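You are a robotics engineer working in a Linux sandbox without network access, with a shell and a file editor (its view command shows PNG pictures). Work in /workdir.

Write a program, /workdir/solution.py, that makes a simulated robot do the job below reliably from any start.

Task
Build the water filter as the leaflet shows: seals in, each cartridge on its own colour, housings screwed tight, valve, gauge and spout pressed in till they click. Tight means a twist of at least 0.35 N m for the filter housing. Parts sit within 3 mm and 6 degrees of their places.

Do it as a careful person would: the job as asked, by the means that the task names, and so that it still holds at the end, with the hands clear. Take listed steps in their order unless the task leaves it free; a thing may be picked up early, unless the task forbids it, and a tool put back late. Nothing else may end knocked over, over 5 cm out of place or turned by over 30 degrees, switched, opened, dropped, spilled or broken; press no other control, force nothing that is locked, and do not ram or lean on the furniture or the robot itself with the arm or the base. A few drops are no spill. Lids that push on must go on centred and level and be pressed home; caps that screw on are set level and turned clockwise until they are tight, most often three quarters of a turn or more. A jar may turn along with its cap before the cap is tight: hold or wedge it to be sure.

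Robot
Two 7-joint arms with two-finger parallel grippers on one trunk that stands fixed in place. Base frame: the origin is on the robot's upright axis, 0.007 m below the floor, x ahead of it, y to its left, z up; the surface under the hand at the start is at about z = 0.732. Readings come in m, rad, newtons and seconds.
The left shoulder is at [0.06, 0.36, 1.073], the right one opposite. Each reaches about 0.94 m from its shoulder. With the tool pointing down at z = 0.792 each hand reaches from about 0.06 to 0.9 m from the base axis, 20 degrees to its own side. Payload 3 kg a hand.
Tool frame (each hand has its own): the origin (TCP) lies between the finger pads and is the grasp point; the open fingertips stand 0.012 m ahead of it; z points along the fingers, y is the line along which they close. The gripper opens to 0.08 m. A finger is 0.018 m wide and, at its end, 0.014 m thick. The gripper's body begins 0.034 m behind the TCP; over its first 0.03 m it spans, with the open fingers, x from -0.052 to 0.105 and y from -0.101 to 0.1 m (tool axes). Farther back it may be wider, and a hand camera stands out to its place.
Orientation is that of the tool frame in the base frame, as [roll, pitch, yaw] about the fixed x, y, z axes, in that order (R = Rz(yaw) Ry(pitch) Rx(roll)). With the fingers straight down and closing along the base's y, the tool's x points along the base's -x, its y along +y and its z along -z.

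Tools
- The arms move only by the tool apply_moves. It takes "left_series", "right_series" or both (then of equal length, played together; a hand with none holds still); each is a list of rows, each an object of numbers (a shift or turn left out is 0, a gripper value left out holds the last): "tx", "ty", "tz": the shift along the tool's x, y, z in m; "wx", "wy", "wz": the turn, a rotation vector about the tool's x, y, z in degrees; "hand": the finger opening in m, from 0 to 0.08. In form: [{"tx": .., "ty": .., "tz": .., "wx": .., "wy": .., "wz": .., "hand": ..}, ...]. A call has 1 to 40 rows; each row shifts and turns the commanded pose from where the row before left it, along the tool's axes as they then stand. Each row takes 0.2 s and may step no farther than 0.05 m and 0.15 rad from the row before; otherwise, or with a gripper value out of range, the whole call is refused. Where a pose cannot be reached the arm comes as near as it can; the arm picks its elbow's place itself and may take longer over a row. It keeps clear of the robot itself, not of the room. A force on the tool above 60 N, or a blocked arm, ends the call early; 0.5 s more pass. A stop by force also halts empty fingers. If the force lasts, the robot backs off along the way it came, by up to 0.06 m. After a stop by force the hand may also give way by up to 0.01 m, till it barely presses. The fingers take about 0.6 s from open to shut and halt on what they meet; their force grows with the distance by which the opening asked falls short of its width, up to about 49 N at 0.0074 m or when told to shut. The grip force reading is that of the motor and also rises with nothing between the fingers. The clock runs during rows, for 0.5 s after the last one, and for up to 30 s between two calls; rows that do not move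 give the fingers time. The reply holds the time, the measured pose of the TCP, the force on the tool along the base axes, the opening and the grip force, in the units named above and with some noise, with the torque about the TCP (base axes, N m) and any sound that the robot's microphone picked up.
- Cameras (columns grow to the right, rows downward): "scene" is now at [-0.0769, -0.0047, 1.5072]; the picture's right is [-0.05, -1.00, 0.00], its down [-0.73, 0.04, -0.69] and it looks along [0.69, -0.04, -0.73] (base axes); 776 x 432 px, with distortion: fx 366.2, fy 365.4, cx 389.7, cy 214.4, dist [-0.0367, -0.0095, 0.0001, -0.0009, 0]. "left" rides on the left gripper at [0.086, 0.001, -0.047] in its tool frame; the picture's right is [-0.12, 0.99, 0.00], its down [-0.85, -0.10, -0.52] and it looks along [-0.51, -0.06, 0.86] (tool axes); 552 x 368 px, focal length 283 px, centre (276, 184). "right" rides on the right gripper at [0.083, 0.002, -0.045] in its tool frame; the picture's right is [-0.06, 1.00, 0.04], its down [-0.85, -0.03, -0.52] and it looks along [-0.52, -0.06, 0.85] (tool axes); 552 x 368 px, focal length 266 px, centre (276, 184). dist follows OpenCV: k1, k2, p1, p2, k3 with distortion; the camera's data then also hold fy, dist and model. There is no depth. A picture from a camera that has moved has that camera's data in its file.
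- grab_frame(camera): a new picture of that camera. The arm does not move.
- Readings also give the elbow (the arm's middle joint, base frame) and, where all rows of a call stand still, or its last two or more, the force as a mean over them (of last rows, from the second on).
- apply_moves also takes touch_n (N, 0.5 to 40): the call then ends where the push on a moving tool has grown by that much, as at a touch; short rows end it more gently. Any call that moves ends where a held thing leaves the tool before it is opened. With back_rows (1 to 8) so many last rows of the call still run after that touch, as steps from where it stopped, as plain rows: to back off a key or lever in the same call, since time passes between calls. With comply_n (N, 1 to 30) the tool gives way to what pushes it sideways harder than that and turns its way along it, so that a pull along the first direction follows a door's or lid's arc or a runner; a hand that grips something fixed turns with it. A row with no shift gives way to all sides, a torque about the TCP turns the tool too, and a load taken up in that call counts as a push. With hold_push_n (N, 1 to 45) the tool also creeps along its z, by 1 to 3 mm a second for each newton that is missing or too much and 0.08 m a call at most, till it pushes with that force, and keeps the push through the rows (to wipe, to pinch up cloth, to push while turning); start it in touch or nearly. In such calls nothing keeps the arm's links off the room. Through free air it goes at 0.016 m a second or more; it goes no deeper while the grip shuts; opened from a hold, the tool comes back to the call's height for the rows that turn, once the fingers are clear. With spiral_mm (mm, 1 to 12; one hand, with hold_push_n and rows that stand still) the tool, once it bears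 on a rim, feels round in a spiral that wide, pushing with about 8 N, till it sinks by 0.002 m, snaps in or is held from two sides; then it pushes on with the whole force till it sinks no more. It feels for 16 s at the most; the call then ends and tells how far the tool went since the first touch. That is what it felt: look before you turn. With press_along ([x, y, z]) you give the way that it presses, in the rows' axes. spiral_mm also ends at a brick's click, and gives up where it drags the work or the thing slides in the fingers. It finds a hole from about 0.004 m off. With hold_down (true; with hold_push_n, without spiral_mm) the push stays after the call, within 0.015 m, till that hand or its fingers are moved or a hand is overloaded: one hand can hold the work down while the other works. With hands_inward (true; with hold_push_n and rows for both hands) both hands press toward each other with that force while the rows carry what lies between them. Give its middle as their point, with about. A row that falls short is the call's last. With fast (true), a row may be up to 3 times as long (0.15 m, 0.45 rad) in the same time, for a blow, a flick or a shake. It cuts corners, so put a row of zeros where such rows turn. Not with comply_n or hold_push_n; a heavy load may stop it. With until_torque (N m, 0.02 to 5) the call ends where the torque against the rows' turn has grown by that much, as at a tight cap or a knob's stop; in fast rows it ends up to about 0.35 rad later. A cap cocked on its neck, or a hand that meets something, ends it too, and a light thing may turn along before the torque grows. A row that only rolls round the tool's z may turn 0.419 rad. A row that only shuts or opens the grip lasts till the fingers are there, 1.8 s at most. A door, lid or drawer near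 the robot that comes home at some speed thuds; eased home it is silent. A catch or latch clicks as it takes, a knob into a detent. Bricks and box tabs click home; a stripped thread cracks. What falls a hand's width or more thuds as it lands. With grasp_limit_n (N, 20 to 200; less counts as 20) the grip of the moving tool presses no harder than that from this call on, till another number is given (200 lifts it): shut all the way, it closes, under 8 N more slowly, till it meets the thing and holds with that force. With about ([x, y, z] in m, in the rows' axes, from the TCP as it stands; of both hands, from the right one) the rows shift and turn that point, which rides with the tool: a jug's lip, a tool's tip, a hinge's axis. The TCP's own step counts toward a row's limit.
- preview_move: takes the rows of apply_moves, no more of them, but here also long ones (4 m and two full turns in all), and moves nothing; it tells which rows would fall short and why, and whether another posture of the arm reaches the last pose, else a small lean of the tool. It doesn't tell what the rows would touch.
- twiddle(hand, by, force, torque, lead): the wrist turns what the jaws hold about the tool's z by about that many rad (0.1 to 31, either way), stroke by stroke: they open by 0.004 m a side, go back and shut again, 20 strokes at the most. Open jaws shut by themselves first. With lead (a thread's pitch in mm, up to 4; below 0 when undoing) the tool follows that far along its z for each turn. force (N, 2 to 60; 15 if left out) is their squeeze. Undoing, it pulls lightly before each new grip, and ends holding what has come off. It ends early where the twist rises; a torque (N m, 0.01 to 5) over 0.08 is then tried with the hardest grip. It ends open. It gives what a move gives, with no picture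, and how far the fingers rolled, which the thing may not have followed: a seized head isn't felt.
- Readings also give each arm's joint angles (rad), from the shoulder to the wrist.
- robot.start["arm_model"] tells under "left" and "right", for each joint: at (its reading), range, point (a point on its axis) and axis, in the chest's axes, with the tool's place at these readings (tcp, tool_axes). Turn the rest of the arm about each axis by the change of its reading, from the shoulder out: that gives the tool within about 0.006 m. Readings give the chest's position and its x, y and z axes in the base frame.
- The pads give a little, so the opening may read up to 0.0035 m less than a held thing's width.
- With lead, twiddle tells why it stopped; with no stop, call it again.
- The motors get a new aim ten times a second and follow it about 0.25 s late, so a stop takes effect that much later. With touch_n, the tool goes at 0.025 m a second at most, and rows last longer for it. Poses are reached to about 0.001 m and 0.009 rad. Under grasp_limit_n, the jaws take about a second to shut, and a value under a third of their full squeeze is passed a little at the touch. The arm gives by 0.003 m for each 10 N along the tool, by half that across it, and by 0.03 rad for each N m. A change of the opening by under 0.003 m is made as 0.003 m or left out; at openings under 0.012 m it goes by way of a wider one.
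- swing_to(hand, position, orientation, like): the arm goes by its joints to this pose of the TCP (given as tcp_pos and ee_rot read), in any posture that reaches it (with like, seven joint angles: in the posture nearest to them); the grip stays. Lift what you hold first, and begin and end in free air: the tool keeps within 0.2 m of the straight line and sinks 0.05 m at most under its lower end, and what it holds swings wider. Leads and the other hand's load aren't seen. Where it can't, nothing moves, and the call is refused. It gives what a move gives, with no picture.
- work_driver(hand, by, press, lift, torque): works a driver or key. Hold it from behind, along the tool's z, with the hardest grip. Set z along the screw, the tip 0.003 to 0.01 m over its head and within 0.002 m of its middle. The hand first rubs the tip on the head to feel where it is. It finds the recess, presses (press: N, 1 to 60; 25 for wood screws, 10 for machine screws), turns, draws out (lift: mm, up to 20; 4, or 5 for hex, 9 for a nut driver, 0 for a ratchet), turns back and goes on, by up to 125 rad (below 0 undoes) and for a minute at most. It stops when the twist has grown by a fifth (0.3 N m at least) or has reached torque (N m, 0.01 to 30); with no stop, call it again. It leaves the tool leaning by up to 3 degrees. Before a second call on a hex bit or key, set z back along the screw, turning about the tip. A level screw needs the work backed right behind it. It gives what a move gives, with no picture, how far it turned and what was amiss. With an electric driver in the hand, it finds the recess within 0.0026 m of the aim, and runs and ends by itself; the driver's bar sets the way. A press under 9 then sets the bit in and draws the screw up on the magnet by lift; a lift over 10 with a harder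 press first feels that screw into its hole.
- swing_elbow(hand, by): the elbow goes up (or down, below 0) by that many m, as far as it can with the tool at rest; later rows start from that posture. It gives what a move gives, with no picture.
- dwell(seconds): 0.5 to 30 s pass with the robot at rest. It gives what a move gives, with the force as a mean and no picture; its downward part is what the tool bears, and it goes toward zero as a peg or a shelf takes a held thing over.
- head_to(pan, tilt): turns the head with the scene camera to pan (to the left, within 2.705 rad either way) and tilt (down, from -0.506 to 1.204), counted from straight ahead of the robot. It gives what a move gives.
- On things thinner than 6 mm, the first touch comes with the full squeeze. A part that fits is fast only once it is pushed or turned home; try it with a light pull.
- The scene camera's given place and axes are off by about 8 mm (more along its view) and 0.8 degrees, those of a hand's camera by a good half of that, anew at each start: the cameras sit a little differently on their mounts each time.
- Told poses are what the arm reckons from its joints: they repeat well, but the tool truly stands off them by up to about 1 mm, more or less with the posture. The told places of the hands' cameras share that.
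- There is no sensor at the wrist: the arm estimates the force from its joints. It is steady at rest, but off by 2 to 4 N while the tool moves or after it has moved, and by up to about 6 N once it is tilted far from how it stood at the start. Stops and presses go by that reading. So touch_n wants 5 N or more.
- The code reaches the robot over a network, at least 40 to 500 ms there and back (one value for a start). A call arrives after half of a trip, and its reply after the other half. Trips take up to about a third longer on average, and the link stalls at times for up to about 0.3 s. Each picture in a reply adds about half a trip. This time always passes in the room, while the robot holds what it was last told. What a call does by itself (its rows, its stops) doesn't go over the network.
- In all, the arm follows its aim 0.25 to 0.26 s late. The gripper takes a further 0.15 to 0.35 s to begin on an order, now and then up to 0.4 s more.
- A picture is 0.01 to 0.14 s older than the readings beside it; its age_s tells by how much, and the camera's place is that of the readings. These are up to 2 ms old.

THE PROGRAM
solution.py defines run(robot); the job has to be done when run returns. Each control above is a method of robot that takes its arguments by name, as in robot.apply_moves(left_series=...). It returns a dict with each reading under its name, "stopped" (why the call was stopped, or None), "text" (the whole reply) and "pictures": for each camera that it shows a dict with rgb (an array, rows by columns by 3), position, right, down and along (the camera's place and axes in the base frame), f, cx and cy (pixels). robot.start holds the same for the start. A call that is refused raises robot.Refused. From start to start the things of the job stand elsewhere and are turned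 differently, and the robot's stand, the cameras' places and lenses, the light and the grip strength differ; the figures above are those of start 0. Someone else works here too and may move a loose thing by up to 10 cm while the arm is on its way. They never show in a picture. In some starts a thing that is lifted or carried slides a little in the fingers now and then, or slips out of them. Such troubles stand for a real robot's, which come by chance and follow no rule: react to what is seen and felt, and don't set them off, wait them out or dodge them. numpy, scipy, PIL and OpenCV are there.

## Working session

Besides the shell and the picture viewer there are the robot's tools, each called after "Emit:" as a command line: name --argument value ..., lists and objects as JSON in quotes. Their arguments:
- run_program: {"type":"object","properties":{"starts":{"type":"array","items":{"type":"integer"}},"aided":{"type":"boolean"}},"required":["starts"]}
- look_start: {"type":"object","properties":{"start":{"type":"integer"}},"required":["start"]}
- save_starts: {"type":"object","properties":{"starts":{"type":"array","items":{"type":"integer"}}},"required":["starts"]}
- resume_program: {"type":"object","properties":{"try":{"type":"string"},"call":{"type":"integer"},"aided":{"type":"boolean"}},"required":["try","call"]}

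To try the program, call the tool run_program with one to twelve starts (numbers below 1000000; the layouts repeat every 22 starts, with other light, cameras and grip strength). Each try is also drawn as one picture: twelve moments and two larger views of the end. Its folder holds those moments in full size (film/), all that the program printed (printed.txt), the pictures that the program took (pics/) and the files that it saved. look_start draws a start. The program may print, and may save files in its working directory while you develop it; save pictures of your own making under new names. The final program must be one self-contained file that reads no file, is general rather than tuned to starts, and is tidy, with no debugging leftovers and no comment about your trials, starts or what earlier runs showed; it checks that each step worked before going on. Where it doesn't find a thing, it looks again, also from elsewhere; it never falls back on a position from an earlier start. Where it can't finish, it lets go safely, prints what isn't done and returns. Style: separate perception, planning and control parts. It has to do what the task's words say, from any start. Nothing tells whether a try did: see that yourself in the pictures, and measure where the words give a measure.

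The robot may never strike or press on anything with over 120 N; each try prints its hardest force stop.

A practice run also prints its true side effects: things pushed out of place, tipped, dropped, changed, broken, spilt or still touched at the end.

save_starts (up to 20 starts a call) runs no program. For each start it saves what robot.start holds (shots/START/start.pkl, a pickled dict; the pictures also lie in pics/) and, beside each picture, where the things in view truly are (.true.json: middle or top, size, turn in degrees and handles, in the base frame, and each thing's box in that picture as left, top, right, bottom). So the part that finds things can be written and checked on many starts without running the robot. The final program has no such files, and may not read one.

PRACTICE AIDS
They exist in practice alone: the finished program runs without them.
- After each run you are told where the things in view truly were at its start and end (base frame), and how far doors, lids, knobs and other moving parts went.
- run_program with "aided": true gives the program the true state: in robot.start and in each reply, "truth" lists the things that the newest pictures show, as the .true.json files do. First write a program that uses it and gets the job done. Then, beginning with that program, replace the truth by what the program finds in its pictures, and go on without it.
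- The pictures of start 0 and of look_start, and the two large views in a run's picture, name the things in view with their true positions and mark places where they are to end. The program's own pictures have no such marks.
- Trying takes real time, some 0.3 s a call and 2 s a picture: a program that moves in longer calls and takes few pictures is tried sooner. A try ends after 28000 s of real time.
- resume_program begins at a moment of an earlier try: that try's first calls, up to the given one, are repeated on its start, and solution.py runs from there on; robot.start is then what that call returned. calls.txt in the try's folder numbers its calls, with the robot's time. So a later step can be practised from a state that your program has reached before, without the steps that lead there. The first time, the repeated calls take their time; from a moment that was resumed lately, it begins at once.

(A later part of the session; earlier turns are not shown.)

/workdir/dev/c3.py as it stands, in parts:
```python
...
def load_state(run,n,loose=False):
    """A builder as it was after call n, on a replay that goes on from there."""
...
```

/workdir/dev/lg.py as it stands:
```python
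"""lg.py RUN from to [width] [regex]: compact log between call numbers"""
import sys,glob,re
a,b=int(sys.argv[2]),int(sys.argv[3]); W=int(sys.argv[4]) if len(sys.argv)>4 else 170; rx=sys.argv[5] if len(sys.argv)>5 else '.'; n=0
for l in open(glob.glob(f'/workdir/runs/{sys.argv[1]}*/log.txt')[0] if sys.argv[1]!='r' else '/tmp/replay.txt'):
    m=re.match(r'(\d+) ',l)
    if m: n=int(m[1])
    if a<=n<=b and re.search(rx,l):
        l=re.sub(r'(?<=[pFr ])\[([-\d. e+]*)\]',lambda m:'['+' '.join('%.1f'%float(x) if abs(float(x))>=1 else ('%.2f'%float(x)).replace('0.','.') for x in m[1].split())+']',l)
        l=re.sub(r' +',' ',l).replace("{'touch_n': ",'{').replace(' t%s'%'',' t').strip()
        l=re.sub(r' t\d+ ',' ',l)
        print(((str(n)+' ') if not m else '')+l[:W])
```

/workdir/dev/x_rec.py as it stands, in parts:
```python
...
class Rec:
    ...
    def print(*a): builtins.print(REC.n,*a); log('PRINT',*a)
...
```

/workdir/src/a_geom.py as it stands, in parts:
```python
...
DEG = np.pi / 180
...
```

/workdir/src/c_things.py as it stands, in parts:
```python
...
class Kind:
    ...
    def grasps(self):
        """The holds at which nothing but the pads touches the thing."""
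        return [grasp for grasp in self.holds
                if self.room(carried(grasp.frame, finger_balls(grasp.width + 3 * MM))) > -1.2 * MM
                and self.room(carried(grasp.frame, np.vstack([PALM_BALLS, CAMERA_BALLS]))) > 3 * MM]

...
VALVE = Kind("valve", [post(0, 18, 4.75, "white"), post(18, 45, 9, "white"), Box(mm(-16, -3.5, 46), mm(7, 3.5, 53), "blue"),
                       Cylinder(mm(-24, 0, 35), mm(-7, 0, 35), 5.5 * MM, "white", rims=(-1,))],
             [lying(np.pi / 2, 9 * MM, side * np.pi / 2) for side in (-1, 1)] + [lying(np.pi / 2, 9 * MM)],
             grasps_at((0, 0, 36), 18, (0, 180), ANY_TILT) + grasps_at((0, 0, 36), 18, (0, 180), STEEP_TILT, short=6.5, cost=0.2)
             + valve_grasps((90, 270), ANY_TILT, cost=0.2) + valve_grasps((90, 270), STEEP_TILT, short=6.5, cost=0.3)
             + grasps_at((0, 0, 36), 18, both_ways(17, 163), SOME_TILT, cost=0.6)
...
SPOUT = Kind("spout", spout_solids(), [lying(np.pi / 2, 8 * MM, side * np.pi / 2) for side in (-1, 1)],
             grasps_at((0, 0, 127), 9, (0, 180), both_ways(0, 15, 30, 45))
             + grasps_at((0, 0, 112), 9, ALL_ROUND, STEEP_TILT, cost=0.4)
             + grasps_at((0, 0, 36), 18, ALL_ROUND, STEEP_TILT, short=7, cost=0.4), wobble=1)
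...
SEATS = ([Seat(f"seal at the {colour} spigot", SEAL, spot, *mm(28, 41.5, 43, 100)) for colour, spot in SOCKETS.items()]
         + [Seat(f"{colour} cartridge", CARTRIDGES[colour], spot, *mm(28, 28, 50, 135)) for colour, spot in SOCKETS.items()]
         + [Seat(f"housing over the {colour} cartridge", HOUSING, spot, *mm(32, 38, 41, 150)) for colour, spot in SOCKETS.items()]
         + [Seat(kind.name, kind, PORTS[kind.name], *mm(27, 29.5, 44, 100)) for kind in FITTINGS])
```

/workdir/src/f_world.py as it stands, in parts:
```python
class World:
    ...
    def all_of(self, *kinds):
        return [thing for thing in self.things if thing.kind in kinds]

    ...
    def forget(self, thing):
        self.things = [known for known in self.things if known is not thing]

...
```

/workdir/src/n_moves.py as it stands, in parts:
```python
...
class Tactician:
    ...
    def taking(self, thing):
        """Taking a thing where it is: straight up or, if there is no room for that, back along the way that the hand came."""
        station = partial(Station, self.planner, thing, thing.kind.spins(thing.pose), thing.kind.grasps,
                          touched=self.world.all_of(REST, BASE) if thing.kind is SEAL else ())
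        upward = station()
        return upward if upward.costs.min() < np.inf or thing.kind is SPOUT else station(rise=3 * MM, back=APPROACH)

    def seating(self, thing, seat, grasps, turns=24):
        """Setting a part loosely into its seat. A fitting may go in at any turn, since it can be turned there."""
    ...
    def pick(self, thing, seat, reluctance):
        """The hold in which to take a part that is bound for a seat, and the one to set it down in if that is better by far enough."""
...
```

```bash
cd /workdir; cat /tmp/p1.txt /tmp/p2.txt | grep -c X; head -12 /tmp/ps.log; python dev/lg.py 037_start9 0 500 150 'PRINT|=====|in_seat|relocate|pick|until_torque.*stopped'; python dev/lg.py 037_start9 410 495 170
```

```text
1
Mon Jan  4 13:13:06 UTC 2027
USER       PID %CPU %MEM    VSZ   RSS TTY      STAT START   TIME COMMAND
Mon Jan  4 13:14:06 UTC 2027
USER       PID %CPU %MEM    VSZ   RSS TTY      STAT START   TIME COMMAND
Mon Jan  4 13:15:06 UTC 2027
USER       PID %CPU %MEM    VSZ   RSS TTY      STAT START   TIME COMMAND
50 ===== seal at the black spigot
50 pick ['right tilt 0 w6 cost 0.3', None]
78 ===== seal at the white spigot
78 pick ['right tilt 0 w6 cost 0.1', None]
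110 ===== seal at the orange spigot
110 pick ['right tilt 0 w6 cost 0.1', None]
143 ===== black cartridge
143 pick ['right tilt 0 w39 cost 0.1', None]
162 ===== white cartridge
162 pick ['right tilt 10 w39 cost 0.2', None]
184 ===== orange cartridge
184 pick ['right tilt 0 w39 cost 0.1', None]
206 ===== housing over the black cartridge
206 pick ['left tilt 42 w58 cost 1.2', None]
264 r rows12 {'until_torque': 0.45} p[693.2 -172.5 882.4] F[1.3 -.90 -2.9] T[ 0.38 -0.2 -0.56] w56.1 ['stopped in row 12 (right hand): the torque grew
268 r rows9 {'until_torque': 0.7} p[692.7 -172.7 881.7] F[3.2 -.30 -2.3] T[-0.06 0.7 -0.26] w56.1 ['stopped in row 4 (right hand): the torque grew by 
275 ===== housing over the white cartridge
275 pick ['left tilt 66 w58 cost 0.4', 'left tilt 66 w58 cost 4.2']
289 pick ['right tilt 78 w58 cost 1.3', None]
357 r rows12 {'until_torque': 0.45} p[703.4 -257.9 882.2] F[.20 1.5 -2.0] T[-0.05 -0.03 -0.83] w56.7 ['stopped in row 12 (right hand): the torque grew
361 r rows9 {'until_torque': 0.7} p[703.4 -257.9 881.9] F[-5.2 1.5 -.70] T[-0.41 -1.38 -0.37] w56.7 ['stopped in row 4 (right hand): the torque grew b
368 ===== housing over the orange cartridge
368 pick ['left tilt 0 w58 cost 0.3', None]
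425 l rows12 {'until_torque': 0.45} p[681.7 -86.9 883.2] F[.30 .50 1.2] T[ 0.26 -0.51 -0.23] w57.0 ['stopped in row 10 (left hand): the torque grew by
429 l rows9 {'until_torque': 0.7} p[681.7 -86.9 883.2] F[.20 -.10 .80] T[ 0.03 -0.56 -0.24] w57.0 ['stopped in row 4 (left hand): the torque grew by t
436 ===== valve
473 r rows12 {'until_torque': 0.45} p[652.1 -171.5 882.4] F[.30 .80 .10] T[-1.09 -0.75 -0.99] w56.1 ['stopped in row 3 (right hand): the torque grew b
477 r rows9 {'until_torque': 0.7} p[652.1 -171.4 882.3] F[-2.2 .00 1.9] T[ 0.17 -0.61 0.02] w56.1 ['stopped in row 4 (right hand): the torque grew by 
491 relocate valve moved [1.0 -1.6 .00] 0.1deg TE [.07 -.42 -2.0] yaw 19.0 tilt 90
491 pick [None, None]
491 PRINT valve: no valve can be taken
410 l rows1 p[681.8 -86.0 886.2] F[-.70 1.2 6.9] T[-0.09 0.14 -0.01] w56.1
411 l rows9 {'until_torque': 0.7} p[681.1 -86.3 884.3] F[-2.5 .60 3.1] T[-0.37 -0.05 -0.01] w56.1
412 l grip 66 p[681.1 -86.2 884.2] F[1.7 -.30 1.4] T[-0.15 0.16 -0.07] w66.0
413 l rows1 p[681.7 -86.0 884.1] F[.30 .40 .30] T[-0.3 0.01 -0.12] w66.0
414 l rows9 p[681.8 -86.2 884.1] F[1.3 2.2 .20] T[-0.31 0.13 -0.08] w66.0
415 l grip 0 p[681.8 -85.8 884.0] F[1.5 .70 1.1] T[-0.09 0.26 -0.1 ] w56.7
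416 l rows1 p[681.8 -85.8 884.0] F[-3.3 4.6 15.9] T[ 0.15 0.56 -0.1 ] w56.7
417 l rows12 {'until_torque': 0.45} p[681.9 -86.2 883.7] F[-2.2 4.4 14.4] T[-0.12 0.3 0.01] w56.7
418 pic left
419 pic right
419 refresh base moved [1.4 .14 .00] 1.0deg sup 0.69 like 0.69 TE [.42 -.05 .75] yaw 97.0 tilt 0
420 l rows1 p[681.9 -86.2 883.7] F[-2.3 4.4 14.6] T[-0.07 0.26 -0.01] w56.7
421 l rows12 {'until_torque': 0.45} p[681.9 -86.7 883.4] F[-3.6 3.1 16.5] T[-0.36 0.39 -0.08] w56.7
422 pic left
423 pic right
423 refresh base moved [.06 -1.3 .00] 0.0deg sup 0.65 like 0.73 TE [.36 1.3 .75] yaw 97.0 tilt 0
424 l rows1 p[681.9 -86.7 883.4] F[-3.8 3.4 16.2] T[-0.31 0.32 -0.06] w56.7
425 l rows12 {'until_torque': 0.45} p[681.7 -86.9 883.2] F[.30 .50 1.2] T[ 0.26 -0.51 -0.23] w57.0 ['stopped in row 10 (left hand): the torque grew by the amount asked; t
426 pic left
427 pic right
427 refresh base moved [-.23 .94 .00] 0.1deg sup 0.75 like 0.70 TE [.59 .33 .75] yaw 97.0 tilt 0
428 l rows1 p[681.7 -86.9 883.2] F[-5.4 4.5 14.7] T[ 0.12 -0.22 -0.15] w57.0
429 l rows9 {'until_torque': 0.7} p[681.7 -86.9 883.2] F[.20 -.10 .80] T[ 0.03 -0.56 -0.24] w57.0 ['stopped in row 4 (left hand): the torque grew by the amount asked; the
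430 pic left
431 pic right
431 refresh base moved [-.00 -.16 .00] 0.0deg sup 0.75 like 0.71 TE [.59 .49 .75] yaw 97.0 tilt 0
432 l grip 66 p[681.6 -87.0 883.1] F[.50 .50 .80] T[-0.17 0.06 -0.05] w66.0
433 l rows2 p[681.4 -86.5 942.6] F[1.5 1.2 .60] T[-0.23 0.13 -0.07] w66.0
434 pic left
435 l swing p[655.1 -103.3 980.4] F[1.7 1.2 -.50] T[-0.1 0.16 -0.16] w66.0 q[ 0.48 0.71 0.36 1.33 -0.67 1.11 -2.18]
436 pic left
436 refresh base moved [.58 1.0 .00] 0.4deg sup 0.70 like 0.66 TE [.02 -.51 .75] yaw 97.0 tilt 0
436 refresh housing moved [.05 .58 -1.7] 0.6deg sup 0.45 like 0.94 [86.2 22.0 30.3] r[.37 -.14 -105.0] TE [-.26 -.86 1.7] yaw -65.0 tilt 0
436 ===== valve
437 l grip 66 p[655.2 -103.2 980.2] F[1.9 1.0 -.40] T[-0.1 0.18 -0.13] w66.0
438 l swing p[675.2 -157.6 939.6] F[-.90 2.6 .80] T[-0.36 -0.07 -0.24] w66.0 q[ 0.46 0.81 0.32 1.33 -0.37 0.69 -2.9 ]
439 pic left
439 refresh base moved [.11 .01 .00] 0.1deg sup 0.71 like 0.68 TE [-.09 -.52 .75] yaw 97.0 tilt 0
440 l rows2 {8.0} p[691.6 -170.1 882.5] F[.40 .20 1.0] T[-0.09 0.13 -0.08] w66.0
441 l grip 0 p[691.2 -170.6 882.9] F[.00 1.7 1.1] T[-0.46 0.45 -0.67] w56.4
442 l rows8 p[651.2 -169.3 882.8] F[13.5 -5.4 -.10] T[-0.07 0.1 -0.43] w56.1
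443 l grip 66 p[651.4 -169.4 882.9] F[2.8 .50 -.20] T[-0.06 0.2 -0.15] w66.3
444 l rows2 p[639.5 -153.5 939.0] F[2.7 .80 .20] T[-0.25 0.39 -0.25] w66.3
445 l swing p[613.8 293.3 1142.2] F[1.8 -.70 1.1] T[-0.01 0.13 0.06] w66.3 q[ 0.02 -0.09 0.17 2.04 -0.26 1.06 -2.35]
446 l swing p[300.7 499.6 1171.9] F[1.1 .00 1.4] T[-0.17 0.04 0.07] w66.3 q[-0.24 -0.93 -0.19 2.57 -0.15 1.5 -1.54]
447 r swing p[734.3 -172.6 902.5] F[.30 -1.1 -2.8] T[ 0.19 0.23 -0.1 ] w65.7 q[ 0.12 0.9 0.18 1.1 0. 1.47 -2.85]
448 pic right
449 r swing p[678.0 -151.8 1047.4] F[-.50 -1.0 -3.5] T[ 0.03 -0.35 -0.01] w65.7 q[ 0.05 0.5 0.5 1.49 -0.63 1.47 -0.92]
450 r swing p[579.1 -90.9 881.5] F[1.7 -.80 1.1] T[ 0.44 -0.11 0.14] w65.7 q[ 0.02 0.67 0.76 1.89 -1.22 1.44 0.99]
451 pic right
452 r swing p[612.7 -203.7 1032.9] F[-.60 -.80 -1.8] T[ 0.04 -0.06 -0.18] w65.7 q[-0.1 0.3 0.5 1.78 -0.36 1.4 0.73]
453 r swing p[665.0 -266.6 956.9] F[1.0 .20 .10] T[-0.07 0.06 -0.04] w65.7 q[-0.25 0.54 0.27 1.66 0.5 1.36 0.46]
454 pic right
455 r swing p[300.0 -500.1 1171.5] F[.70 -1.0 -.60] T[0.17 0.03 0.01] w65.7 q[-0.27 -0.93 -0.17 2.57 -0.14 1.5 0.83]
456 l swing p[593.2 319.5 1104.5] F[.90 .40 1.3] T[-0.19 0.17 0.04] w66.3 q[-0.02 -0.13 0.2 2.19 -0.45 0.98 -0.24]
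457 l swing p[574.8 -128.1 900.8] F[3.3 1.8 1.3] T[-0.17 0.45 -0.22] w66.3 q[ 0.24 0.65 0.55 1.82 -0.73 0.46 1.07]
458 pic left
459 l swing p[589.5 -131.9 975.3] F[.30 -1.1 .00] T[-0.11 0.04 -0.18] w66.3 q[ 0.23 0.53 0.55 1.83 -0.74 0.45 1.07]
460 l swing p[694.8 -82.7 959.0] F[.70 .20 .50] T[-0.19 -0.04 -0.13] w66.3 q[ 0.24 0.72 0.43 1.49 -0.02 0.67 -2.37]
461 pic left
462 l swing p[620.7 -206.5 977.7] F[2.4 1.0 .50] T[-0.24 0.34 -0.12] w66.3 q[ 0.53 0.79 0.43 1.29 -0.68 0.89 -2.82]
463 pic left
463 refresh base moved [-.55 -.45 .00] 0.4deg sup 0.76 like 0.71 TE [.44 .03 .75] yaw 82.0 tilt 0
463 stroke -4.30 of -4.30 right tilt 0 w58 cost 0.6
464 r grip 66 p[300.3 -499.8 1171.7] F[.30 -.70 -.10] T[ 0.27 0.04 -0.08] w65.7
465 l swing p[618.4 277.2 1179.6] F[3.3 -1.8 .70] T[0.09 0.33 0.09] w66.3 q[ 0.1 -0.08 0.16 1.94 -0.41 1.18 -2.19]
466 l swing p[300.0 500.0 1171.9] F[2.5 .90 1.3] T[-0.18 0.24 0.01] w66.3 q[-0.25 -0.93 -0.19 2.57 -0.15 1.5 -1.55]
467 r swing p[651.7 -171.3 942.2] F[-.60 -1.2 -1.6] T[ 0.07 -0.22 -0.02] w65.7 q[ 0.08 0.37 0.24 1.92 -0.12 0.86 -3.14]
468 pic right
468 refresh base moved [-.31 -.42 .00] 0.0deg sup 0.81 like 0.85 TE [.75 .45 .75] yaw 82.0 tilt 0
469 l swing p[648.9 11.4 900.6] F[1.3 2.9 -.20] T[-0.3 0.08 -0.17] w66.3 q[ 0.16 0.57 0.29 1.86 1.16 0.69 -2.08]
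470 r rows2 {8.0} p[651.8 -171.4 882.5] F[1.1 -1.1 2.0] T[ 0.39 -0.11 0.08] w65.7
471 r grip 0 p[651.9 -171.6 882.6] F[.50 .10 1.9] T[-1.15 -0.96 -0.55] w56.1
472 r rows1 p[651.9 -171.6 882.5] F[-7.0 -3.1 19.9] T[0.36 0.24 0.24] w56.1
473 r rows12 {'until_torque': 0.45} p[652.1 -171.5 882.4] F[.30 .80 .10] T[-1.09 -0.75 -0.99] w56.1 ['stopped in row 3 (right hand): the torque grew by the amount asked; 
474 pic right
475 pic left
475 refresh base moved [-.04 -.06 .00] 0.0deg sup 0.74 like 0.76 TE [.79 .50 .75] yaw 82.0 tilt 0
476 r rows1 p[652.0 -171.5 882.4] F[-6.1 -1.2 16.8] T[-0.48 -0.38 -0.6 ] w56.1
477 r rows9 {'until_torque': 0.7} p[652.1 -171.4 882.3] F[-2.2 .00 1.9] T[ 0.17 -0.61 0.02] w56.1 ['stopped in row 4 (right hand): the torque grew by the amount asked; th
478 pic right
479 pic left
479 refresh base moved [-.02 .11 .00] 0.0deg sup 0.75 like 0.73 TE [.80 .39 .75] yaw 82.0 tilt 0
480 r grip 66 p[652.1 -171.4 882.3] F[-.30 .20 .00] T[ 0.2 -0.32 0.02] w66.0
481 r rows2 p[651.7 -171.4 941.4] F[1.4 -1.0 -1.6] T[0.21 0.06 0.06] w66.0
482 r swing p[299.6 -500.0 1172.1] F[.30 -.50 -1.5] T[ 0.53 -0.03 0.11] w66.0 q[-0.25 -0.93 -0.19 2.57 -0.15 1.5 -1.55]
483 l swing p[570.2 26.9 978.7] F[1.3 .70 .20] T[-0.17 0.09 -0.22] w66.3 q[ 0.16 0.31 0.29 1.98 0.69 0.96 -0.44]
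484 l swing p[472.9 109.2 916.8] F[1.3 -.30 .40] T[-0.05 0.03 0.12] w66.3 q[0.16 0.29 0.29 2.09 0.23 1.24 1.2 ]
485 pic left
486 l swing p[477.8 181.1 987.4] F[.90 1.1 -1.7] T[-0.3 0.01 -0.06] w66.3 q[ 0.2 -0.13 0.02 2.49 0.81 0.95 -0.53]
487 l swing p[415.8 228.7 842.4] F[1.7 .90 -.20] T[-0.13 0.19 -0.05] w66.3 q[ 0.16 0.13 -0.02 2.63 1. 0.85 -1.11]
488 pic left
489 l swing p[454.5 292.7 952.6] F[-.80 .00 -1.6] T[-0.16 -0.02 0.13] w66.3 q[ 0.07 -0.02 -0.07 2.41 0.42 1.22 -2.37]
490 l swing p[548.9 203.3 851.7] F[-.90 3.3 1.9] T[-0.46 -0.18 0.3 ] w66.3 q[ 0.14 0.5 0.04 1.97 0.43 1.22 -2.92]
491 pic left
491 found valve 0.51 [413.8 135.4 741.0]
491 found valve 0.51 [413.8 135.3 741.0]
491 relocate valve moved [1.0 -1.6 .00] 0.1deg TE [.07 -.42 -2.0] yaw 19.0 tilt 90
491 pick [None, None]
491 PRINT valve: no valve can be taken
492 l swing p[299.9 500.0 1172.5] F[3.2 .10 1.3] T[-0.19 0.4 -0.06] w66.3 q[-0.25 -0.93 -0.19 2.57 -0.15 1.5 -1.55]
493 r swing p[649.6 -295.9 968.8] F[1.0 -1.1 2.6] T[0.17 0.28 0.29] w66.0 q[ 0.02 0.15 0.08 2.41 -0.07 0.02 -2.97]
494 pic right
495 r swing p[605.1 -371.6 934.4] F[2.2 -.60 -.60] T[0.37 0.3 0.28] w66.0 q[ 0.18 0.11 -0.15 2.45 0.67 0.22 -1.53]
```

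```bash
cd /workdir; tail -15 /tmp/ps.log | cut -c1-60,150-; ls -la --time-style=full-iso runs/037_start9 runs/037_start5; cat dev/c3.py; df -h /workdir | tail -1; free -m
```

```text
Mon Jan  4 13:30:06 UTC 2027
USER       PID %CPU %MEM    VSZ   RSS TTY      STAT START   
agent     6289 20.7  9.7 808764 398636 ?       Rl   13:13   -m robot_link
agent     6281 12.2  8.8 769528 359088 ?       Sl   13:13   -m robot_link
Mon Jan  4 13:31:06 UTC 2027
USER       PID %CPU %MEM    VSZ   RSS TTY      STAT START   
agent     6289 19.9  9.7 808764 398748 ?       Sl   13:13   -m robot_link
agent     6281 11.5  8.8 769528 359132 ?       Sl   13:13   -m robot_link
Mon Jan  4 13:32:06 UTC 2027
USER       PID %CPU %MEM    VSZ   RSS TTY      STAT START   
agent     6289 19.4  9.7 808764 398816 ?       Sl   13:13   -m robot_link
agent     6281 11.1  8.8 769528 359192 ?       Sl   13:13   -m robot_link
runs/037_start5:
total 77984
drwxr-xr-x  4 agent agent     4096 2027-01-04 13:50:58.841576021 +0000 .
drwxr-xr-x 63 agent agent     4096 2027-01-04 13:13:33.613493959 +0000 ..
-rw-r--r--  1 agent agent    20497 1970-01-01 00:00:00.000000000 +0000 calls.txt
drwxr-xr-x  2 agent agent     4096 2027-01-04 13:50:58.785576019 +0000 film
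-rw-r--r--  1 agent agent  1628508 1970-01-01 00:00:00.000000000 +0000 film.png
-rw-r--r--  1 agent agent   108376 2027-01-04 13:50:20.105574605 +0000 log.txt
drwxr-xr-x  2 agent agent    20480 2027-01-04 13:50:18.094486424 +0000 pics
-rw-r--r--  1 agent agent      277 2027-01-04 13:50:20.105574605 +0000 printed.txt
-rw-r--r--  1 agent agent 75263890 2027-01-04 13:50:20.073574604 +0000 rec.pkl
-rw-r--r--  1 agent agent   136335 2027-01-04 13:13:33.622546841 +0000 solution.py
-rw-r--r--  1 agent agent  2636734 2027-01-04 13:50:20.101574605 +0000 states.pkl

runs/037_start9:
total 87228
drwxr-xr-x  4 agent agent     4096 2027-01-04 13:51:21.121576835 +0000 .
drwxr-xr-x 63 agent agent     4096 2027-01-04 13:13:33.613493959 +0000 ..
-rw-r--r--  1 agent agent    18885 1970-01-01 00:00:00.000000000 +0000 calls.txt
drwxr-xr-x  2 agent agent     4096 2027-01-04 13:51:21.065576833 +0000 film
-rw-r--r--  1 agent agent  1496909 1970-01-01 00:00:00.000000000 +0000 film.png
-rw-r--r--  1 agent agent    94440 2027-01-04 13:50:42.053575407 +0000 log.txt
drwxr-xr-x  2 agent agent    20480 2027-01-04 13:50:29.679981173 +0000 pics
-rw-r--r--  1 agent agent      365 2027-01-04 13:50:42.053575407 +0000 printed.txt
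-rw-r--r--  1 agent agent 83955421 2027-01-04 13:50:42.026743278 +0000 rec.pkl
-rw-r--r--  1 agent agent   136335 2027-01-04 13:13:31.192455086 +0000 solution.py
-rw-r--r--  1 agent agent  3560600 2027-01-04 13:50:42.049575407 +0000 states.pkl
import sys; __name__='x'; A=sys.argv[1:]
exec(open('/workdir/dev/replay.py').read())
def views_of(run):
    R=records(run); start=decode(R[0][2])
    class Rb: pass
    rb=Rb(); rb.start=start; rig=Rig(rb); w=World(.73); sc=Scout(rig,Tactician(Planner(w,rig.limbs)),None); out={}
    for i,(n,k,r) in enumerate(R[1:],1):
        if isinstance(r,str): continue
        if n=='grab_frame':
            rig.picture=lambda c: decode(r)['pictures'][c]; v=sc.view(k['camera']); v.truth=r.get('truth',[]); v.hand=k['camera']; out[i]=v
        else: rig.note(r)
    for c in sc.cameras.values(): c.grey=table_colour([v for v in list(out.values())[:10] if v.camera is c],.725)
    return sc,out
def true_base(v):
    t=[t for t in v.truth if 'base' in t['name']]
    return t and flat_pose(*t[0]['centre'][:2],t[0]['foot_top_z'][0],t[0]['yaw']*DEG)

class REC: n=0; truth=[]
from functools import lru_cache
records=lru_cache(4)(records)
@lru_cache(8)
def states(run): return pickle.load(open((glob.glob(f'/workdir/runs/{run}*/states.pkl')+[f'/workdir/data/states/{run}.pkl'])[0],'rb'))
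def load_state(run,n,loose=False):
    """A builder as it was after call n, on a replay that goes on from there."""
    global REC,_logf
    S=states(run)[n]; rp=Replay(run); _logf=sys.stdout if os.environ.get('V') else open('/tmp/replay.txt','a'); REC=Rec(rp); b=Builder(REC); rp.i=REC.n=n
    w=b.world; w.table=S['table']; w.extent=None if S['extent'] is None else Delaunay(S['extent'])
    K={k.name:k for k in [BASE,LEAFLET,UNSEEN,*STOCK]}
    w.things=[Thing(K[k],p) for k,p,m in S['things']]
    for t,(k,p,m) in zip(w.things,S['things']):
        if m: w.mount(t)
    if S['clutter']:
        g=Grid((0,0),(1,1),.1); g.__dict__=S['clutter'][0]; w.clutter=Clutter(g,{}); w.clutter.gaps={k:v.astype(float) for k,v in S['clutter'][1].items()}
    for h,c in b.scout.cameras.items(): c.pose,c.grey=S['cams'][h]
    b.rig.aims=dict(S['aims']); b.parts={SEATS[s]:w.things[t] for s,t in S['parts'].items() if t is not None}
    b.rig.reply=next(r[2] for r in rp.R[n::-1] if r[0]!='grab_frame' and not isinstance(r[2],str))
    for h,l in b.rig.limbs.items():
        l.joints,l.tool,l.opening,i,g=S['limbs'][h]; l.load=None if i is None else w.things[i]; l.grasp=g and Grasp(**{k:g[k] for k in ('frame','width','opening','cost')})
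    return b
def views_at(run,n,calls):
    b=load_state(run,n); R=records(run); out=[]
    for i in calls:
        if R[i][0]=='grab_frame':
            bb=load_state(run,i-1); bb.scout.cameras=b.scout.cameras; v=bb.scout.view(R[i][1]['camera']); v.truth=R[i][2].get('truth',[]); v.n=i; out.append(v)
    return load_state(run,n),out
/dev/vda        252G  3.7G   78G   5% /
               total        used        free      shared  buff/cache   available
Mem:            3984         346        3586          13         281        3638
Swap:              0           0           0
```

```bash
cd /workdir/dev; cat > /tmp/t9.py <<'E'
exec(open('/workdir/dev/c3.py').read())
for n in (481,491,547):
    b=load_state('037_start9',n); w=b.world; T=b.tactician; v=w.all_of(VALVE)[0]
    s=T.taking(v); print(n,np.sort(s.costs.min((0,1)))[:10],[ (round(VALVE.grasps[i].tilt/DEG),VALVE.grasps[i].width) for i in np.argsort(s.costs.min((0,1)))[:3]])
    se=T.seating(v,SEATS[9],VALVE.grasps); print('  seating',np.sort(se.costs.min((0,1)))[:10], np.isfinite(se.costs.min((0,1))).sum())
    w.forget(w.all_of(SPOUT)[0]); s=T.taking(v); print('  ',np.sort(s.costs.min((0,1)))[:10]); print([h and (h.hand,h.cost,h.grasp.tilt/DEG) for h in T.pick(v,SEATS[9],0)])
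E
OMP_NUM_THREADS=1 python /tmp/t9.py; cd ..;  python dev/lg.py 037_start5 0 900 150 'PRINT|=====|in_seat|relocate|pick|until_torque.*stopped'
```

```text
481 [3.22 3.62  inf  inf  inf  inf  inf  inf  inf  inf] [(135, np.float64(0.033)), (120, 0.0095), (90, 0.0095)]
  seating [0.44 0.6  0.62 0.77 0.79 0.8  0.85 0.97 1.08 1.11] 154
   [1.25 1.51 1.64 1.66 1.74 2.21 2.47 2.85 2.89  inf]
[('left', np.float64(1.2549592204244853), np.float64(90.0)), ('left', np.float64(11.823684575354541), np.float64(90.0))]
491 [3.66 4.22  inf  inf  inf  inf  inf  inf  inf  inf] [(135, np.float64(0.033)), (120, 0.0095), (90, 0.0095)]
  seating [0.54 0.66 0.68 0.84 0.86 0.89 0.92 1.04 1.15 1.21] 154
   [1.5  1.62 1.63 1.67 1.83 2.19 2.93 2.96 3.08  inf]
[('left', np.float64(1.5022614259564286), np.float64(90.0)), ('left', np.float64(12.220808618333718), np.float64(90.0))]
547 [3.39 3.51  inf  inf  inf  inf  inf  inf  inf  inf] [(135, np.float64(0.033)), (120, 0.0095), (90, 0.0095)]
  seating [0.54 0.67 0.69 0.85 0.87 0.9  0.93 1.04 1.15 1.22] 154
   [1.29 1.52 1.65 1.66 1.83 2.21 2.59 2.85 2.98  inf]
[('left', np.float64(1.2931693086215519), np.float64(90.0)), ('left', np.float64(12.010720883250267), np.float64(90.0))]
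49 ===== seal at the black spigot
49 pick ['left tilt 0 w6 cost 0.5', None]
88 PRINT seal at the black spigot: the seal at the black spigot does not go in
121 in_seat 0.65 [.11 20.0 36.6] r[-6.0 -1.5 -.07] TE [.19 .31 .94] yaw -95.0 tilt 6
121 ===== seal at the black spigot
134 ===== seal at the white spigot
134 pick ['left tilt 0 w6 cost 0.4', None]
168 ===== seal at the orange spigot
168 pick ['right tilt 12 w6 cost 0.9', None]
214 ===== black cartridge
214 pick ['left tilt 0 w39 cost 0.2', None]
238 ===== white cartridge
238 pick ['left tilt 0 w39 cost 0.1', None]
256 PRINT white cartridge: the white cartridge has slid too far in the fingers
297 in_seat 0.09 [-84.4 23.1 27.9] r[2.1 -1.8 .02] TE [-85.2 -13.1 -.29] yaw 111.0 tilt 0
304 relocate white cartridge moved [.27 .61 .00] 0.0deg TE [-.17 .21 -.50] yaw -89.0 tilt 0
304 ===== white cartridge
304 pick ['left tilt 0 w39 cost 0.1', None]
323 ===== orange cartridge
323 pick ['left tilt 0 w39 cost 0.1', None]
344 ===== housing over the black cartridge
344 pick ['left tilt 90 w57 cost 3.3', None]
411 r rows12 {'until_torque': 0.45} p[562.0 38.5 882.0] F[1.1 -1.2 1.7] T[-0.06 -0.26 -0.38] w56.1 ['stopped in row 11 (right hand): the torque grew b
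415 r rows9 {'until_torque': 0.7} p[562.2 41.1 881.6] F[4.1 1.1 1.5] T[-0.31 0.94 0.17] w56.3 ['stopped in row 5 (right hand): the torque grew by the 
422 ===== housing over the white cartridge
422 pick ['right tilt 66 w58 cost 1.1', None]
483 r rows12 {'until_torque': 0.45} p[647.2 52.7 881.9] F[.50 .00 -.20] T[0. 0.27 0.06] w56.8 ['stopped in row 11 (right hand): the torque grew by the
487 r rows9 {'until_torque': 0.7} p[647.7 53.2 881.4] F[-.90 .00 1.5] T[-0.33 0.86 0.34] w56.8 ['stopped in row 4 (right hand): the torque grew by the
494 ===== housing over the orange cartridge
494 pick ['right tilt 66 w58 cost 1.3', None]
558 l rows12 {'until_torque': 0.45} p[477.6 28.8 881.4] F[-1.9 -.10 -.50] T[ 1.19 -1.32 0.13] w56.3 ['stopped in row 11 (left hand): the torque grew b
562 l rows9 {'until_torque': 0.7} p[477.7 29.4 881.4] F[-2.9 .90 2.0] T[-0.43 0.4 -0.62] w56.1 ['stopped in row 3 (left hand): the torque grew by the 
569 ===== valve
576 relocate valve moved [.21 .27 .00] 0.5deg TE [1.0 .00 -1.5] yaw 27.0 tilt 90
576 pick ['right tilt 66 w33 cost 1.6', 'right tilt 66 w33 cost 11.1']
580 PRINT valve: the valve is not where it was
619 in_seat 0.06 [-116.2 -44.8 26.3] r[-3.5 4.5 -173.6] TE [187.8 -529.4 -44.9] yaw 25.0 tilt 90
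619 ===== valve
625 relocate spout moved [-.99 -.32 .00] 2.6deg TE [1.8 .53 2.1] yaw -81.0 tilt 3
625 pick ['right tilt 0 w9 cost 0.3', None]
656 relocate valve moved [.48 .26 .00] 0.7deg TE [.96 .19 -1.5] yaw 25.0 tilt 90
656 pick ['right tilt 105 w33 cost 0.9', 'right tilt 105 w33 cost 10.8']
676 relocate valve moved [.52 -.42 .00] 0.5deg TE [.19 -.01 -2.0] yaw -92.0 tilt 90
676 pick ['left tilt 66 w33 cost 5.9', None]
757 ===== gauge
765 relocate gauge moved [-.15 .56 .00] 0.5deg TE [-.72 .92 -.65] yaw 132.0 tilt 66
765 pick ['right tilt 66 w34 cost 1.5', None]
788 PRINT gauge: the left arm finds no way
821 in_seat 0.54 [-43.5 -44.8 30.3] r[-.67 1.1 -.02] TE [.11 .94 -.53] yaw 110.0 tilt 0
821 ===== gauge
872 ===== spout
893 PRINT The water filter is built.
893 PRINT real 2205 cpu 429
```

```bash
cd /workdir; python dev/lg.py 037_start5 50 92 230 | grep -v 'pic \|refresh base'; echo; python dev/lg.py 037_start5 238 260 230 | grep -v 'pic \|refresh base'; echo;  python dev/lg.py 037_start5 778 792 200 | grep -v 'pic \|refresh base'; python dev/lg.py 037_start5 821 893 200 'stroke|refresh gauge|heard|refresh spout'
```

```text
50 l grip 16 p[703.6 -45.8 802.9] F[-1.3 -1.1 -.60] T[ 0.3 -0.21 -0.18] w15.7
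51 l swing p[720.0 16.9 869.5] F[.00 .50 -1.9] T[-0.14 -0.04 -0.13] w15.7 q[ 0.62 0.82 -0.19 1.39 0.19 0.9 0.22]
52 l swing p[710.7 136.2 818.7] F[-1.3 -.90 -1.2] T[ 0.14 -0.11 0. ] w15.7 q[ 0.78 0.84 -0.53 1.61 0.54 0.83 1.6 ]
53 refresh seal moved [.46 1.0 .00] 0.0deg sup 0.64 like 0.87 TE [.15 -.23 -.50] yaw 30.0 tilt 0
54 l rows2 {8.0} p[711.4 137.2 757.3] F[-1.6 .30 2.3] T[ 0.08 -0.17 0.06] w15.5
55 l grip 0 p[711.8 137.1 757.3] F[-.10 .00 2.5] T[ 0.08 -0.2 0.02] w6.3
56 l rows5 p[711.5 136.8 828.8] F[-2.1 .40 -1.6] T[-0.03 -0.15 -0.09] w6.2
57 l swing p[667.7 97.3 892.5] F[-.80 1.0 -.10] T[ 0.08 -0.2 -0.15] w6.2 q[ 0.6 0.54 -0.21 1.82 0.22 0.74 0.79]
58 l swing p[579.1 60.4 843.8] F[.70 -.40 -.30] T[0.07 0. 0.11] w6.2 q[ 0.4 0.49 0.13 2.03 -0.1 0.63 -0.03]
59 r swing p[520.9 -116.9 890.6] F[-1.0 .10 1.8] T[-0.14 0.04 0.08] w79.9 q[-0.01 0.28 0.31 2.29 1.05 0.86 -1.31]
61 load slid [.59 .80 -1.3] r[.20 -2.7 .12] in base [-.63 21.2 101.2] r[2.9 -1.4 135.0] sup [.58 .51 .67 .70] d [.27 .09] TE [.21 .66 -.71] yaw -95.0 tilt 0 | base 0.87 0.25] yaw -170.0 tilt 0
62 l rows3 {12.0} p[578.6 59.4 791.1] F[-1.4 .30 -.80] T[ 0.13 -0.29 -0.02] w6.2
64 load slid [-.51 -1.2 -1.4] r[-3.0 -2.1 -.43] in base [-.46 23.1 48.5] r[4.2 2.0 135.3] sup [.49 .53 .64 .54] d [.28 .09] TE [-.84 1.7 -.96] yaw -95.0 tilt 2 | base 0.99 0.25] yaw -170.0 tilt 0
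65 l rows2 {12.0} p[579.0 60.5 789.7] F[-.90 -.10 -.80] T[ 0.14 -0.17 0.02] w6.2
67 load slid [.58 .21 -.75] r[-.64 -.33 -.01] in base [.09 21.6 48.3] r[.64 .84 135.0] sup [.52 .51 .65 .52] d [.28 .09] TE [-.10 1.0 -.77] yaw -95.0 tilt 5 | base 0.71 0.25] yaw -170.0 tilt 0
68 l rows1 {8.0} p[578.9 60.5 788.5] F[-.70 -.20 -.50] T[ 0.16 -0.07 0.07] w6.2
69 l rows1 p[578.9 60.5 789.6] F[-1.0 -.10 -.80] T[ 0.13 -0.14 -0.02] w6.2
71 load slid [-.06 -.04 .14] r[.09 .10 -.09] in base [.14 21.6 48.1] r[.48 .80 135.0] sup [.52 .51 .66 .52] d [.28 .09] TE [-.03 1.1 -.57] yaw -95.0 tilt 5 | base 0.74 0.25] yaw -170.0 tilt 0
72 l rows2 {12.0} p[579.1 60.6 789.5] F[-.50 -.20 -.30] T[ 0.1 -0.14 0.06] w6.2
74 load slid [.07 -.01 -.20] r[-.12 -.02 -.00] in base [.13 21.6 48.4] r[.01 .22 135.1] sup [.46 .50 .65 .52] d [.28 .09] TE [-.12 1.0 -.85] yaw -95.0 tilt 6 | base 0.74 0.25] yaw -170.0 tilt 0
75 l rows1 {8.0} p[579.1 60.6 789.5] F[-.50 -.20 -.20] T[ 0.11 -0.14 0.06] w6.2
76 l rows1 p[579.1 60.6 789.5] F[-.50 -.20 -.30] T[ 0.11 -0.15 0.06] w6.2
78 load slid [-1.3 .47 2.3] r[2.6 5.6 .08] in base [.03 21.7 47.2] r[-7.9 -.06 134.7] sup [.55 .45 .65 .52] d [.28 .09] TE [-.46 1.2 .34] yaw -95.0 tilt 6 | base 0.74 0.25] yaw -170.0 tilt 0
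79 l rows2 {12.0} p[578.0 59.8 791.5] F[1.1 .20 -.60] T[ 0.06 0.05 -0.08] w6.2
81 load slid [1.1 -.60 -1.3] r[-2.2 -5.3 .23] in base [.22 22.7 49.0] r[7.4 -.15 134.6] sup [.48 .55 .65 .57] d [.28 .09] TE [-.14 1.0 -.49] yaw -95.0 tilt 2 | base 0.71 0.25] yaw -170.0 tilt 0
82 l rows2 {12.0} p[579.4 61.1 788.7] F[.30 1.0 -.40] T[-0.07 -0.06 0.06] w6.2
84 load slid [.30 .07 -.63] r[-.37 -.41 .01] in base [-.52 21.1 47.9] r[.85 .32 134.7] sup [.47 .52 .65 .53] d [.28 .09] TE [-.58 .66 -1.4] yaw -95.0 tilt 5 | base 0.88 0.25] yaw -170.0 tilt 0
85 l rows1 {8.0} p[579.5 61.0 788.9] F[.30 1.0 -.30] T[-0.07 -0.05 0.06] w6.2
86 l rows1 p[579.5 61.0 788.9] F[.30 1.0 -.20] T[-0.06 -0.05 0.06] w6.2
88 load slid [-.06 -.03 .13] r[.06 -.07 -.00] in base [-.55 21.3 47.9] r[.92 .21 134.7] sup [.48 .52 .66 .52] d [.28 .09] TE [-.62 .74 -1.4] yaw -95.0 tilt 5 | base 0.86 0.25] yaw -170.0 tilt 0
88 PRINT seal at the black spigot: the seal at the black spigot does not go in
89 l rows6 p[579.6 61.3 892.1] F[-.50 -1.2 .10] T[ 0.09 -0.09 0. ] w6.2
90 l rows4 {8.0} p[579.4 61.2 786.7] F[-.30 .90 .00] T[-0.01 -0.14 0.09] w6.2 ["stopped in row 3 (left hand): F changed by as much as was asked; the commanded pose now lies on the row's line, as far along as the tool got"]
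91 l rows2 {8.0} p[579.2 61.2 786.7] F[-1.0 1.1 .40] T[-0.06 -0.26 0.1 ] w6.2 ["stopped in row 1 (left hand): F changed by as much as was asked; the commanded pose now lies on the row's line, as far along as the tool got"]
92 l grip 12 p[579.2 61.1 786.6] F[-.80 .20 -1.2] T[ 0.06 -0.17 0. ] w12.2

238 refresh black cartridge moved [-.32 -.33 .35] 0.1deg sup 0.65 like 1.00 [.48 22.1 28.4] r[-.04 .03 14.7] TE [.31 .31 -.86] yaw 111.0 tilt 0
238 ===== white cartridge
238 pick ['left tilt 0 w39 cost 0.1', None]
239 l grip 63 p[567.8 60.9 952.4] F[-.40 .10 .90] T[ 0.06 -0.15 0.03] w63.0
240 l swing p[780.2 202.5 877.9] F[-.70 -.20 -.50] T[ 0.07 -0.25 -0.03] w63.0 q[0.22 0.81 0. 1.36 0. 0.98 0.91]
241 refresh white cartridge moved [-.33 -.97 .00] 0.0deg sup 0.38 like 0.44 TE [1.4 1.3 -.50] yaw -83.0 tilt 0
242 l rows2 {8.0} p[779.8 200.3 817.6] F[-1.5 .60 -.50] T[ 0.02 -0.22 0.03] w63.0
243 l grip 0 p[779.8 200.3 817.6] F[-1.4 .70 -.60] T[ 0.01 -0.22 0.03] w39.9
244 l rows5 p[779.6 200.3 887.0] F[-1.0 -.30 -2.6] T[ 0.15 -0.08 -0.16] w39.9
245 l swing p[647.1 50.8 952.5] F[-2.1 .90 -1.5] T[-0.04 -0.33 -0.1 ] w39.9 q[ 0.32 0.48 0.19 1.73 -0.11 0.95 0.96]
246 r swing p[708.0 -121.0 858.5] F[-1.4 .00 1.9] T[-0.45 0.08 0.22] w21.6 q[ 0.02 0.88 0.22 1.38 0.62 1.25 -2.13]
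248 load slid [-.59 -.57 10.2] r[-.32 -.98 -.00] in base [-88.0 20.8 125.0] r[-1.4 -.81 -165.0] sup [.29 .21 .62 .71] d [.28 .15] TE [.19 .75 9.5] yaw -99.0 tilt 0 | base 1 0.68 0.25] yaw -171.0 tilt 0
249 l swing p[647.2 50.3 962.9] F[-1.2 1.1 -.70] T[-0.07 -0.28 -0.07] w39.9 q[ 0.27 0.47 0.25 1.72 -0.12 0.97 0.96]
250 r swing p[708.6 -121.3 858.6] F[-1.5 .30 2.5] T[-0.48 0.07 0.11] w21.6 q[ 0.02 0.88 0.22 1.37 0.62 1.25 -2.13]
252 load slid [-.18 -.01 10.2] r[-.98 -3.1 -.06] in base [-91.1 19.2 124.9] r[-4.3 -1.8 -164.8] sup [.30 .19 .66 .71] d [.28 .16] TE [-2.0 -.92 19.7] yaw -99.0 tilt 1 | base 9 0.89 0.25] yaw -171.0 tilt 0
253 l swing p[646.8 50.3 973.4] F[-1.8 -.80 .10] T[ 0.13 -0.18 -0.03] w39.9 q[ 0.33 0.45 0.17 1.71 -0. 0.99 1.15]
254 r swing p[708.7 -121.2 858.6] F[-.80 .50 2.4] T[-0.44 0.08 0.15] w21.6 q[ 0.02 0.88 0.22 1.37 0.62 1.25 -2.13]
256 load slid [2.9 -.55 5.2] r[-1.3 -5.6 -.29] in base [-91.2 16.8 130.8] r[-7.2 -3.8 -149.8] sup [.23 .20 .66 .69] d [.28 .17] TE [-1.8 -2.2 25.0] yaw -85.0 tilt 4 | base 3 0.64 0.25] yaw -171.0 tilt 0
256 PRINT white cartridge: the white cartridge has slid too far in the fingers
257 l rows2 p[647.0 50.9 994.3] F[-2.0 -.90 -.70] T[ 0.39 -0.27 -0.15] w39.9
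258 l swing p[613.3 213.5 912.5] F[-1.5 .80 -1.1] T[ 0.09 -0.35 -0.11] w39.9 q[0.15 0.35 0.09 2.01 0.09 0.94 0.28]
259 l rows2 {12.0} p[613.6 213.1 850.4] F[.50 -.70 .30] T[ 0.18 -0.04 -0.04] w39.9
260 l rows5 {8.0} p[613.3 213.3 841.5] F[-.10 -1.3 -.80] T[ 0.29 -0.15 -0.04] w39.9

778 load slid [-.22 -.29 .61] r[-.26 -.48 -1.4] in base [-42.1 -43.1 99.3] r[1.1 -1.4 -59.8] sup [.61 .80 .72 .64] d [.23 .14] TE [.52 .67 .53] yaw 110.0 tilt 0 | base 1 0.13 0.25] yaw -171.0 tilt 0
779 r rows3 {12.0} p[594.3 116.7 817.5] F[1.0 -.30 1.9] T[0.29 0.42 0.29] w32.5
781 load slid [-.12 .02 .03] r[-.35 -.84 -.33] in base [-42.2 -44.3 49.3] r[.18 -.99 -60.0] sup [.49 .80 .71 .70] d [.26 .14] TE [.67 .42 .50] yaw 110.0 tilt 2 | base -0.13 0.25] yaw -171.0 tilt 0
782 r rows12 {8.0} p[594.1 116.8 800.9] F[-2.5 .50 1.9] T[0.31 0.46 0.16] w32.5
783 r grip 42 p[595.1 116.5 800.7] F[1.3 1.5 1.8] T[0.25 0.41 0.02] w42.6
784 r rows2 p[560.5 159.0 824.7] F[2.3 -1.0 .40] T[0.36 0.26 0.15] w42.6
786 r swing p[538.9 141.4 872.8] F[.30 -.20 .60] T[0.16 0.32 0.07] w42.6 q[ 1.21 0.76 -0.33 1.57 -0.55 0.98 -0.18]
787 refresh gauge moved [-.03 -.01 -2.9] 0.8deg sup 0.81 like 0.86 [-41.9 -44.7 30.0] r[-.27 -1.7 -60.4] TE [.72 .31 -.22] yaw 110.0 tilt 0
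787 stroke 0.55 of 1.39 left tilt 20 w34 cost 4.0
788 l grip 42 p[715.5 115.5 937.3] F[-.50 -.60 -.50] T[ 0.12 -0.13 -0.14] w41.4
788 PRINT gauge: the left arm finds no way
789 l swing p[706.8 175.6 931.5] F[-1.1 .60 -1.0] T[-0.15 -0.22 -0.15] w41.4 q[ 0.08 0.65 0.13 1.49 0.32 1.23 -2.88]
791 l swing p[627.8 285.2 878.9] F[-2.0 .00 -1.4] T[-0.05 -0.22 0.15] w41.4 q[ 0.07 0.57 -0.15 1.81 0.75 1.34 -1.48]
825 refresh gauge moved [-.27 -.32 -1.5] 1.0deg sup 0.80 like 0.86 [-43.2 -43.7 28.8] r[.09 .53 -.38] TE [.39 1.3 1.0] yaw 110.0 tilt 0
825 stroke 0.55 of 1.39 left tilt 20 w34 cost 4.2
839 refresh gauge moved [-.69 .81 .84] 0.9deg sup 0.68 like 0.87 [-42.4 -44.4 30.4] r[.21 -.88 -47.5] TE [.18 .63 -.57] yaw 142.0 tilt 0
839 stroke 0.83 of 0.83 left tilt 30 w34 cost 2.3
850 refresh gauge moved [-.45 .62 .91] 2.4deg sup 0.69 like 0.90 [-41.5 -44.7 30.4] r[-1.5 -1.8 .62] TE [.39 -.19 -.64] yaw -171.0 tilt 0
850 stroke 0.01 of 0.01 left tilt 20 w34 cost 0.4
865 l rows1 p[594.4 115.8 795.7] F[-1.0 .90 42.4] T[ 0.35 0.48 -0.13] w33.2 ['heard: snap']
872 refresh gauge moved [-.17 .66 1.9] 0.5deg sup 0.70 like 0.88 [-42.8 -44.2 28.9] r[-.18 -.48 .05] TE [.68 -.21 -1.1] yaw -171.0 tilt 0
875 refresh spout moved [-.18 .28 -4.1] 0.5deg sup 0.42 like 0.55 [114.8 -44.0 29.3] r[-.19 .32 .03] TE [-.16 -.24 .33] yaw -170.0 tilt 0
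875 stroke -0.00 of -0.00 left tilt 30 w9 cost 0.3
886 l rows1 p[438.5 90.7 886.7] F[-3.6 3.1 32.6] T[0.11 0. 0.04] w8.4 ['heard: snap']
892 refresh spout moved [-.45 .10 -4.7] 0.4deg sup 0.48 like 0.54 [114.5 -44.5 22.5] r[-.21 .25 -.07] TE [.12 -.18 5.2] yaw -170.0 tilt 0
```

```bash
cd /workdir; cat dev/b2.py; cd dev; OMP_NUM_THREADS=1 DRAW=248,252 ONLY=248,252 SPAN=.1 python b2.py 037_start5
```

```text
"""b2.py RUN...: measure_load on all recorded occasions; error of the load against the base"""
exec(open('/workdir/dev/c3.py').read())
import re
E={}
for run in A:
    R=records(run); n=0; calls=[]
    for l in open(glob.glob(f'/workdir/runs/{run}*/log.txt')[0]):
        m=re.match(r'(\d+) ',l); n=int(m[1]) if m else n
        if 'load slid' in l: calls.append(n)
    for n in calls:
        if os.environ.get('ONLY') and str(n) not in os.environ['ONLY'].split(','): continue
        watched=R[n-1][0]=='grab_frame'; b=load_state(run,n-1-watched); hand=R[n][1]['camera']; l=b.rig.limbs[hand]; w=b.world
        try: V=b.scout.measure_load(hand,watched)
        except Failure as f: print(run,n,f); continue
        REC.truth=R[n][2]['truth']+(R[n-1][2]['truth'] if watched else [])
        g=lambda t: np.array([float(x) for x in tr(t).split('[')[1].split(']')[0].split()]) if tr(t) else np.zeros(3)
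        e=g(l.load)-g(w.base); E.setdefault(l.load.kind.name.split()[-1],[]).append(norm(e[:2]))
        if norm(e[:2])>1.8: print(run,n,l.load.kind.name,'rel',e,'load',g(l.load),np.array([[support(t,[v],w.things) for v in V] for t in (l.load,w.base)]).ravel())
for k,v in E.items(): print(k,len(v),np.percentile(v,(50,90,100)))
037_start5 252 white cartridge rel [-1.75 -1.81 19.47] load [-2.04 -0.92 19.72] [0.3  0.19 0.66 0.71]
cartridge 2 [1.56 2.33 2.52]
```

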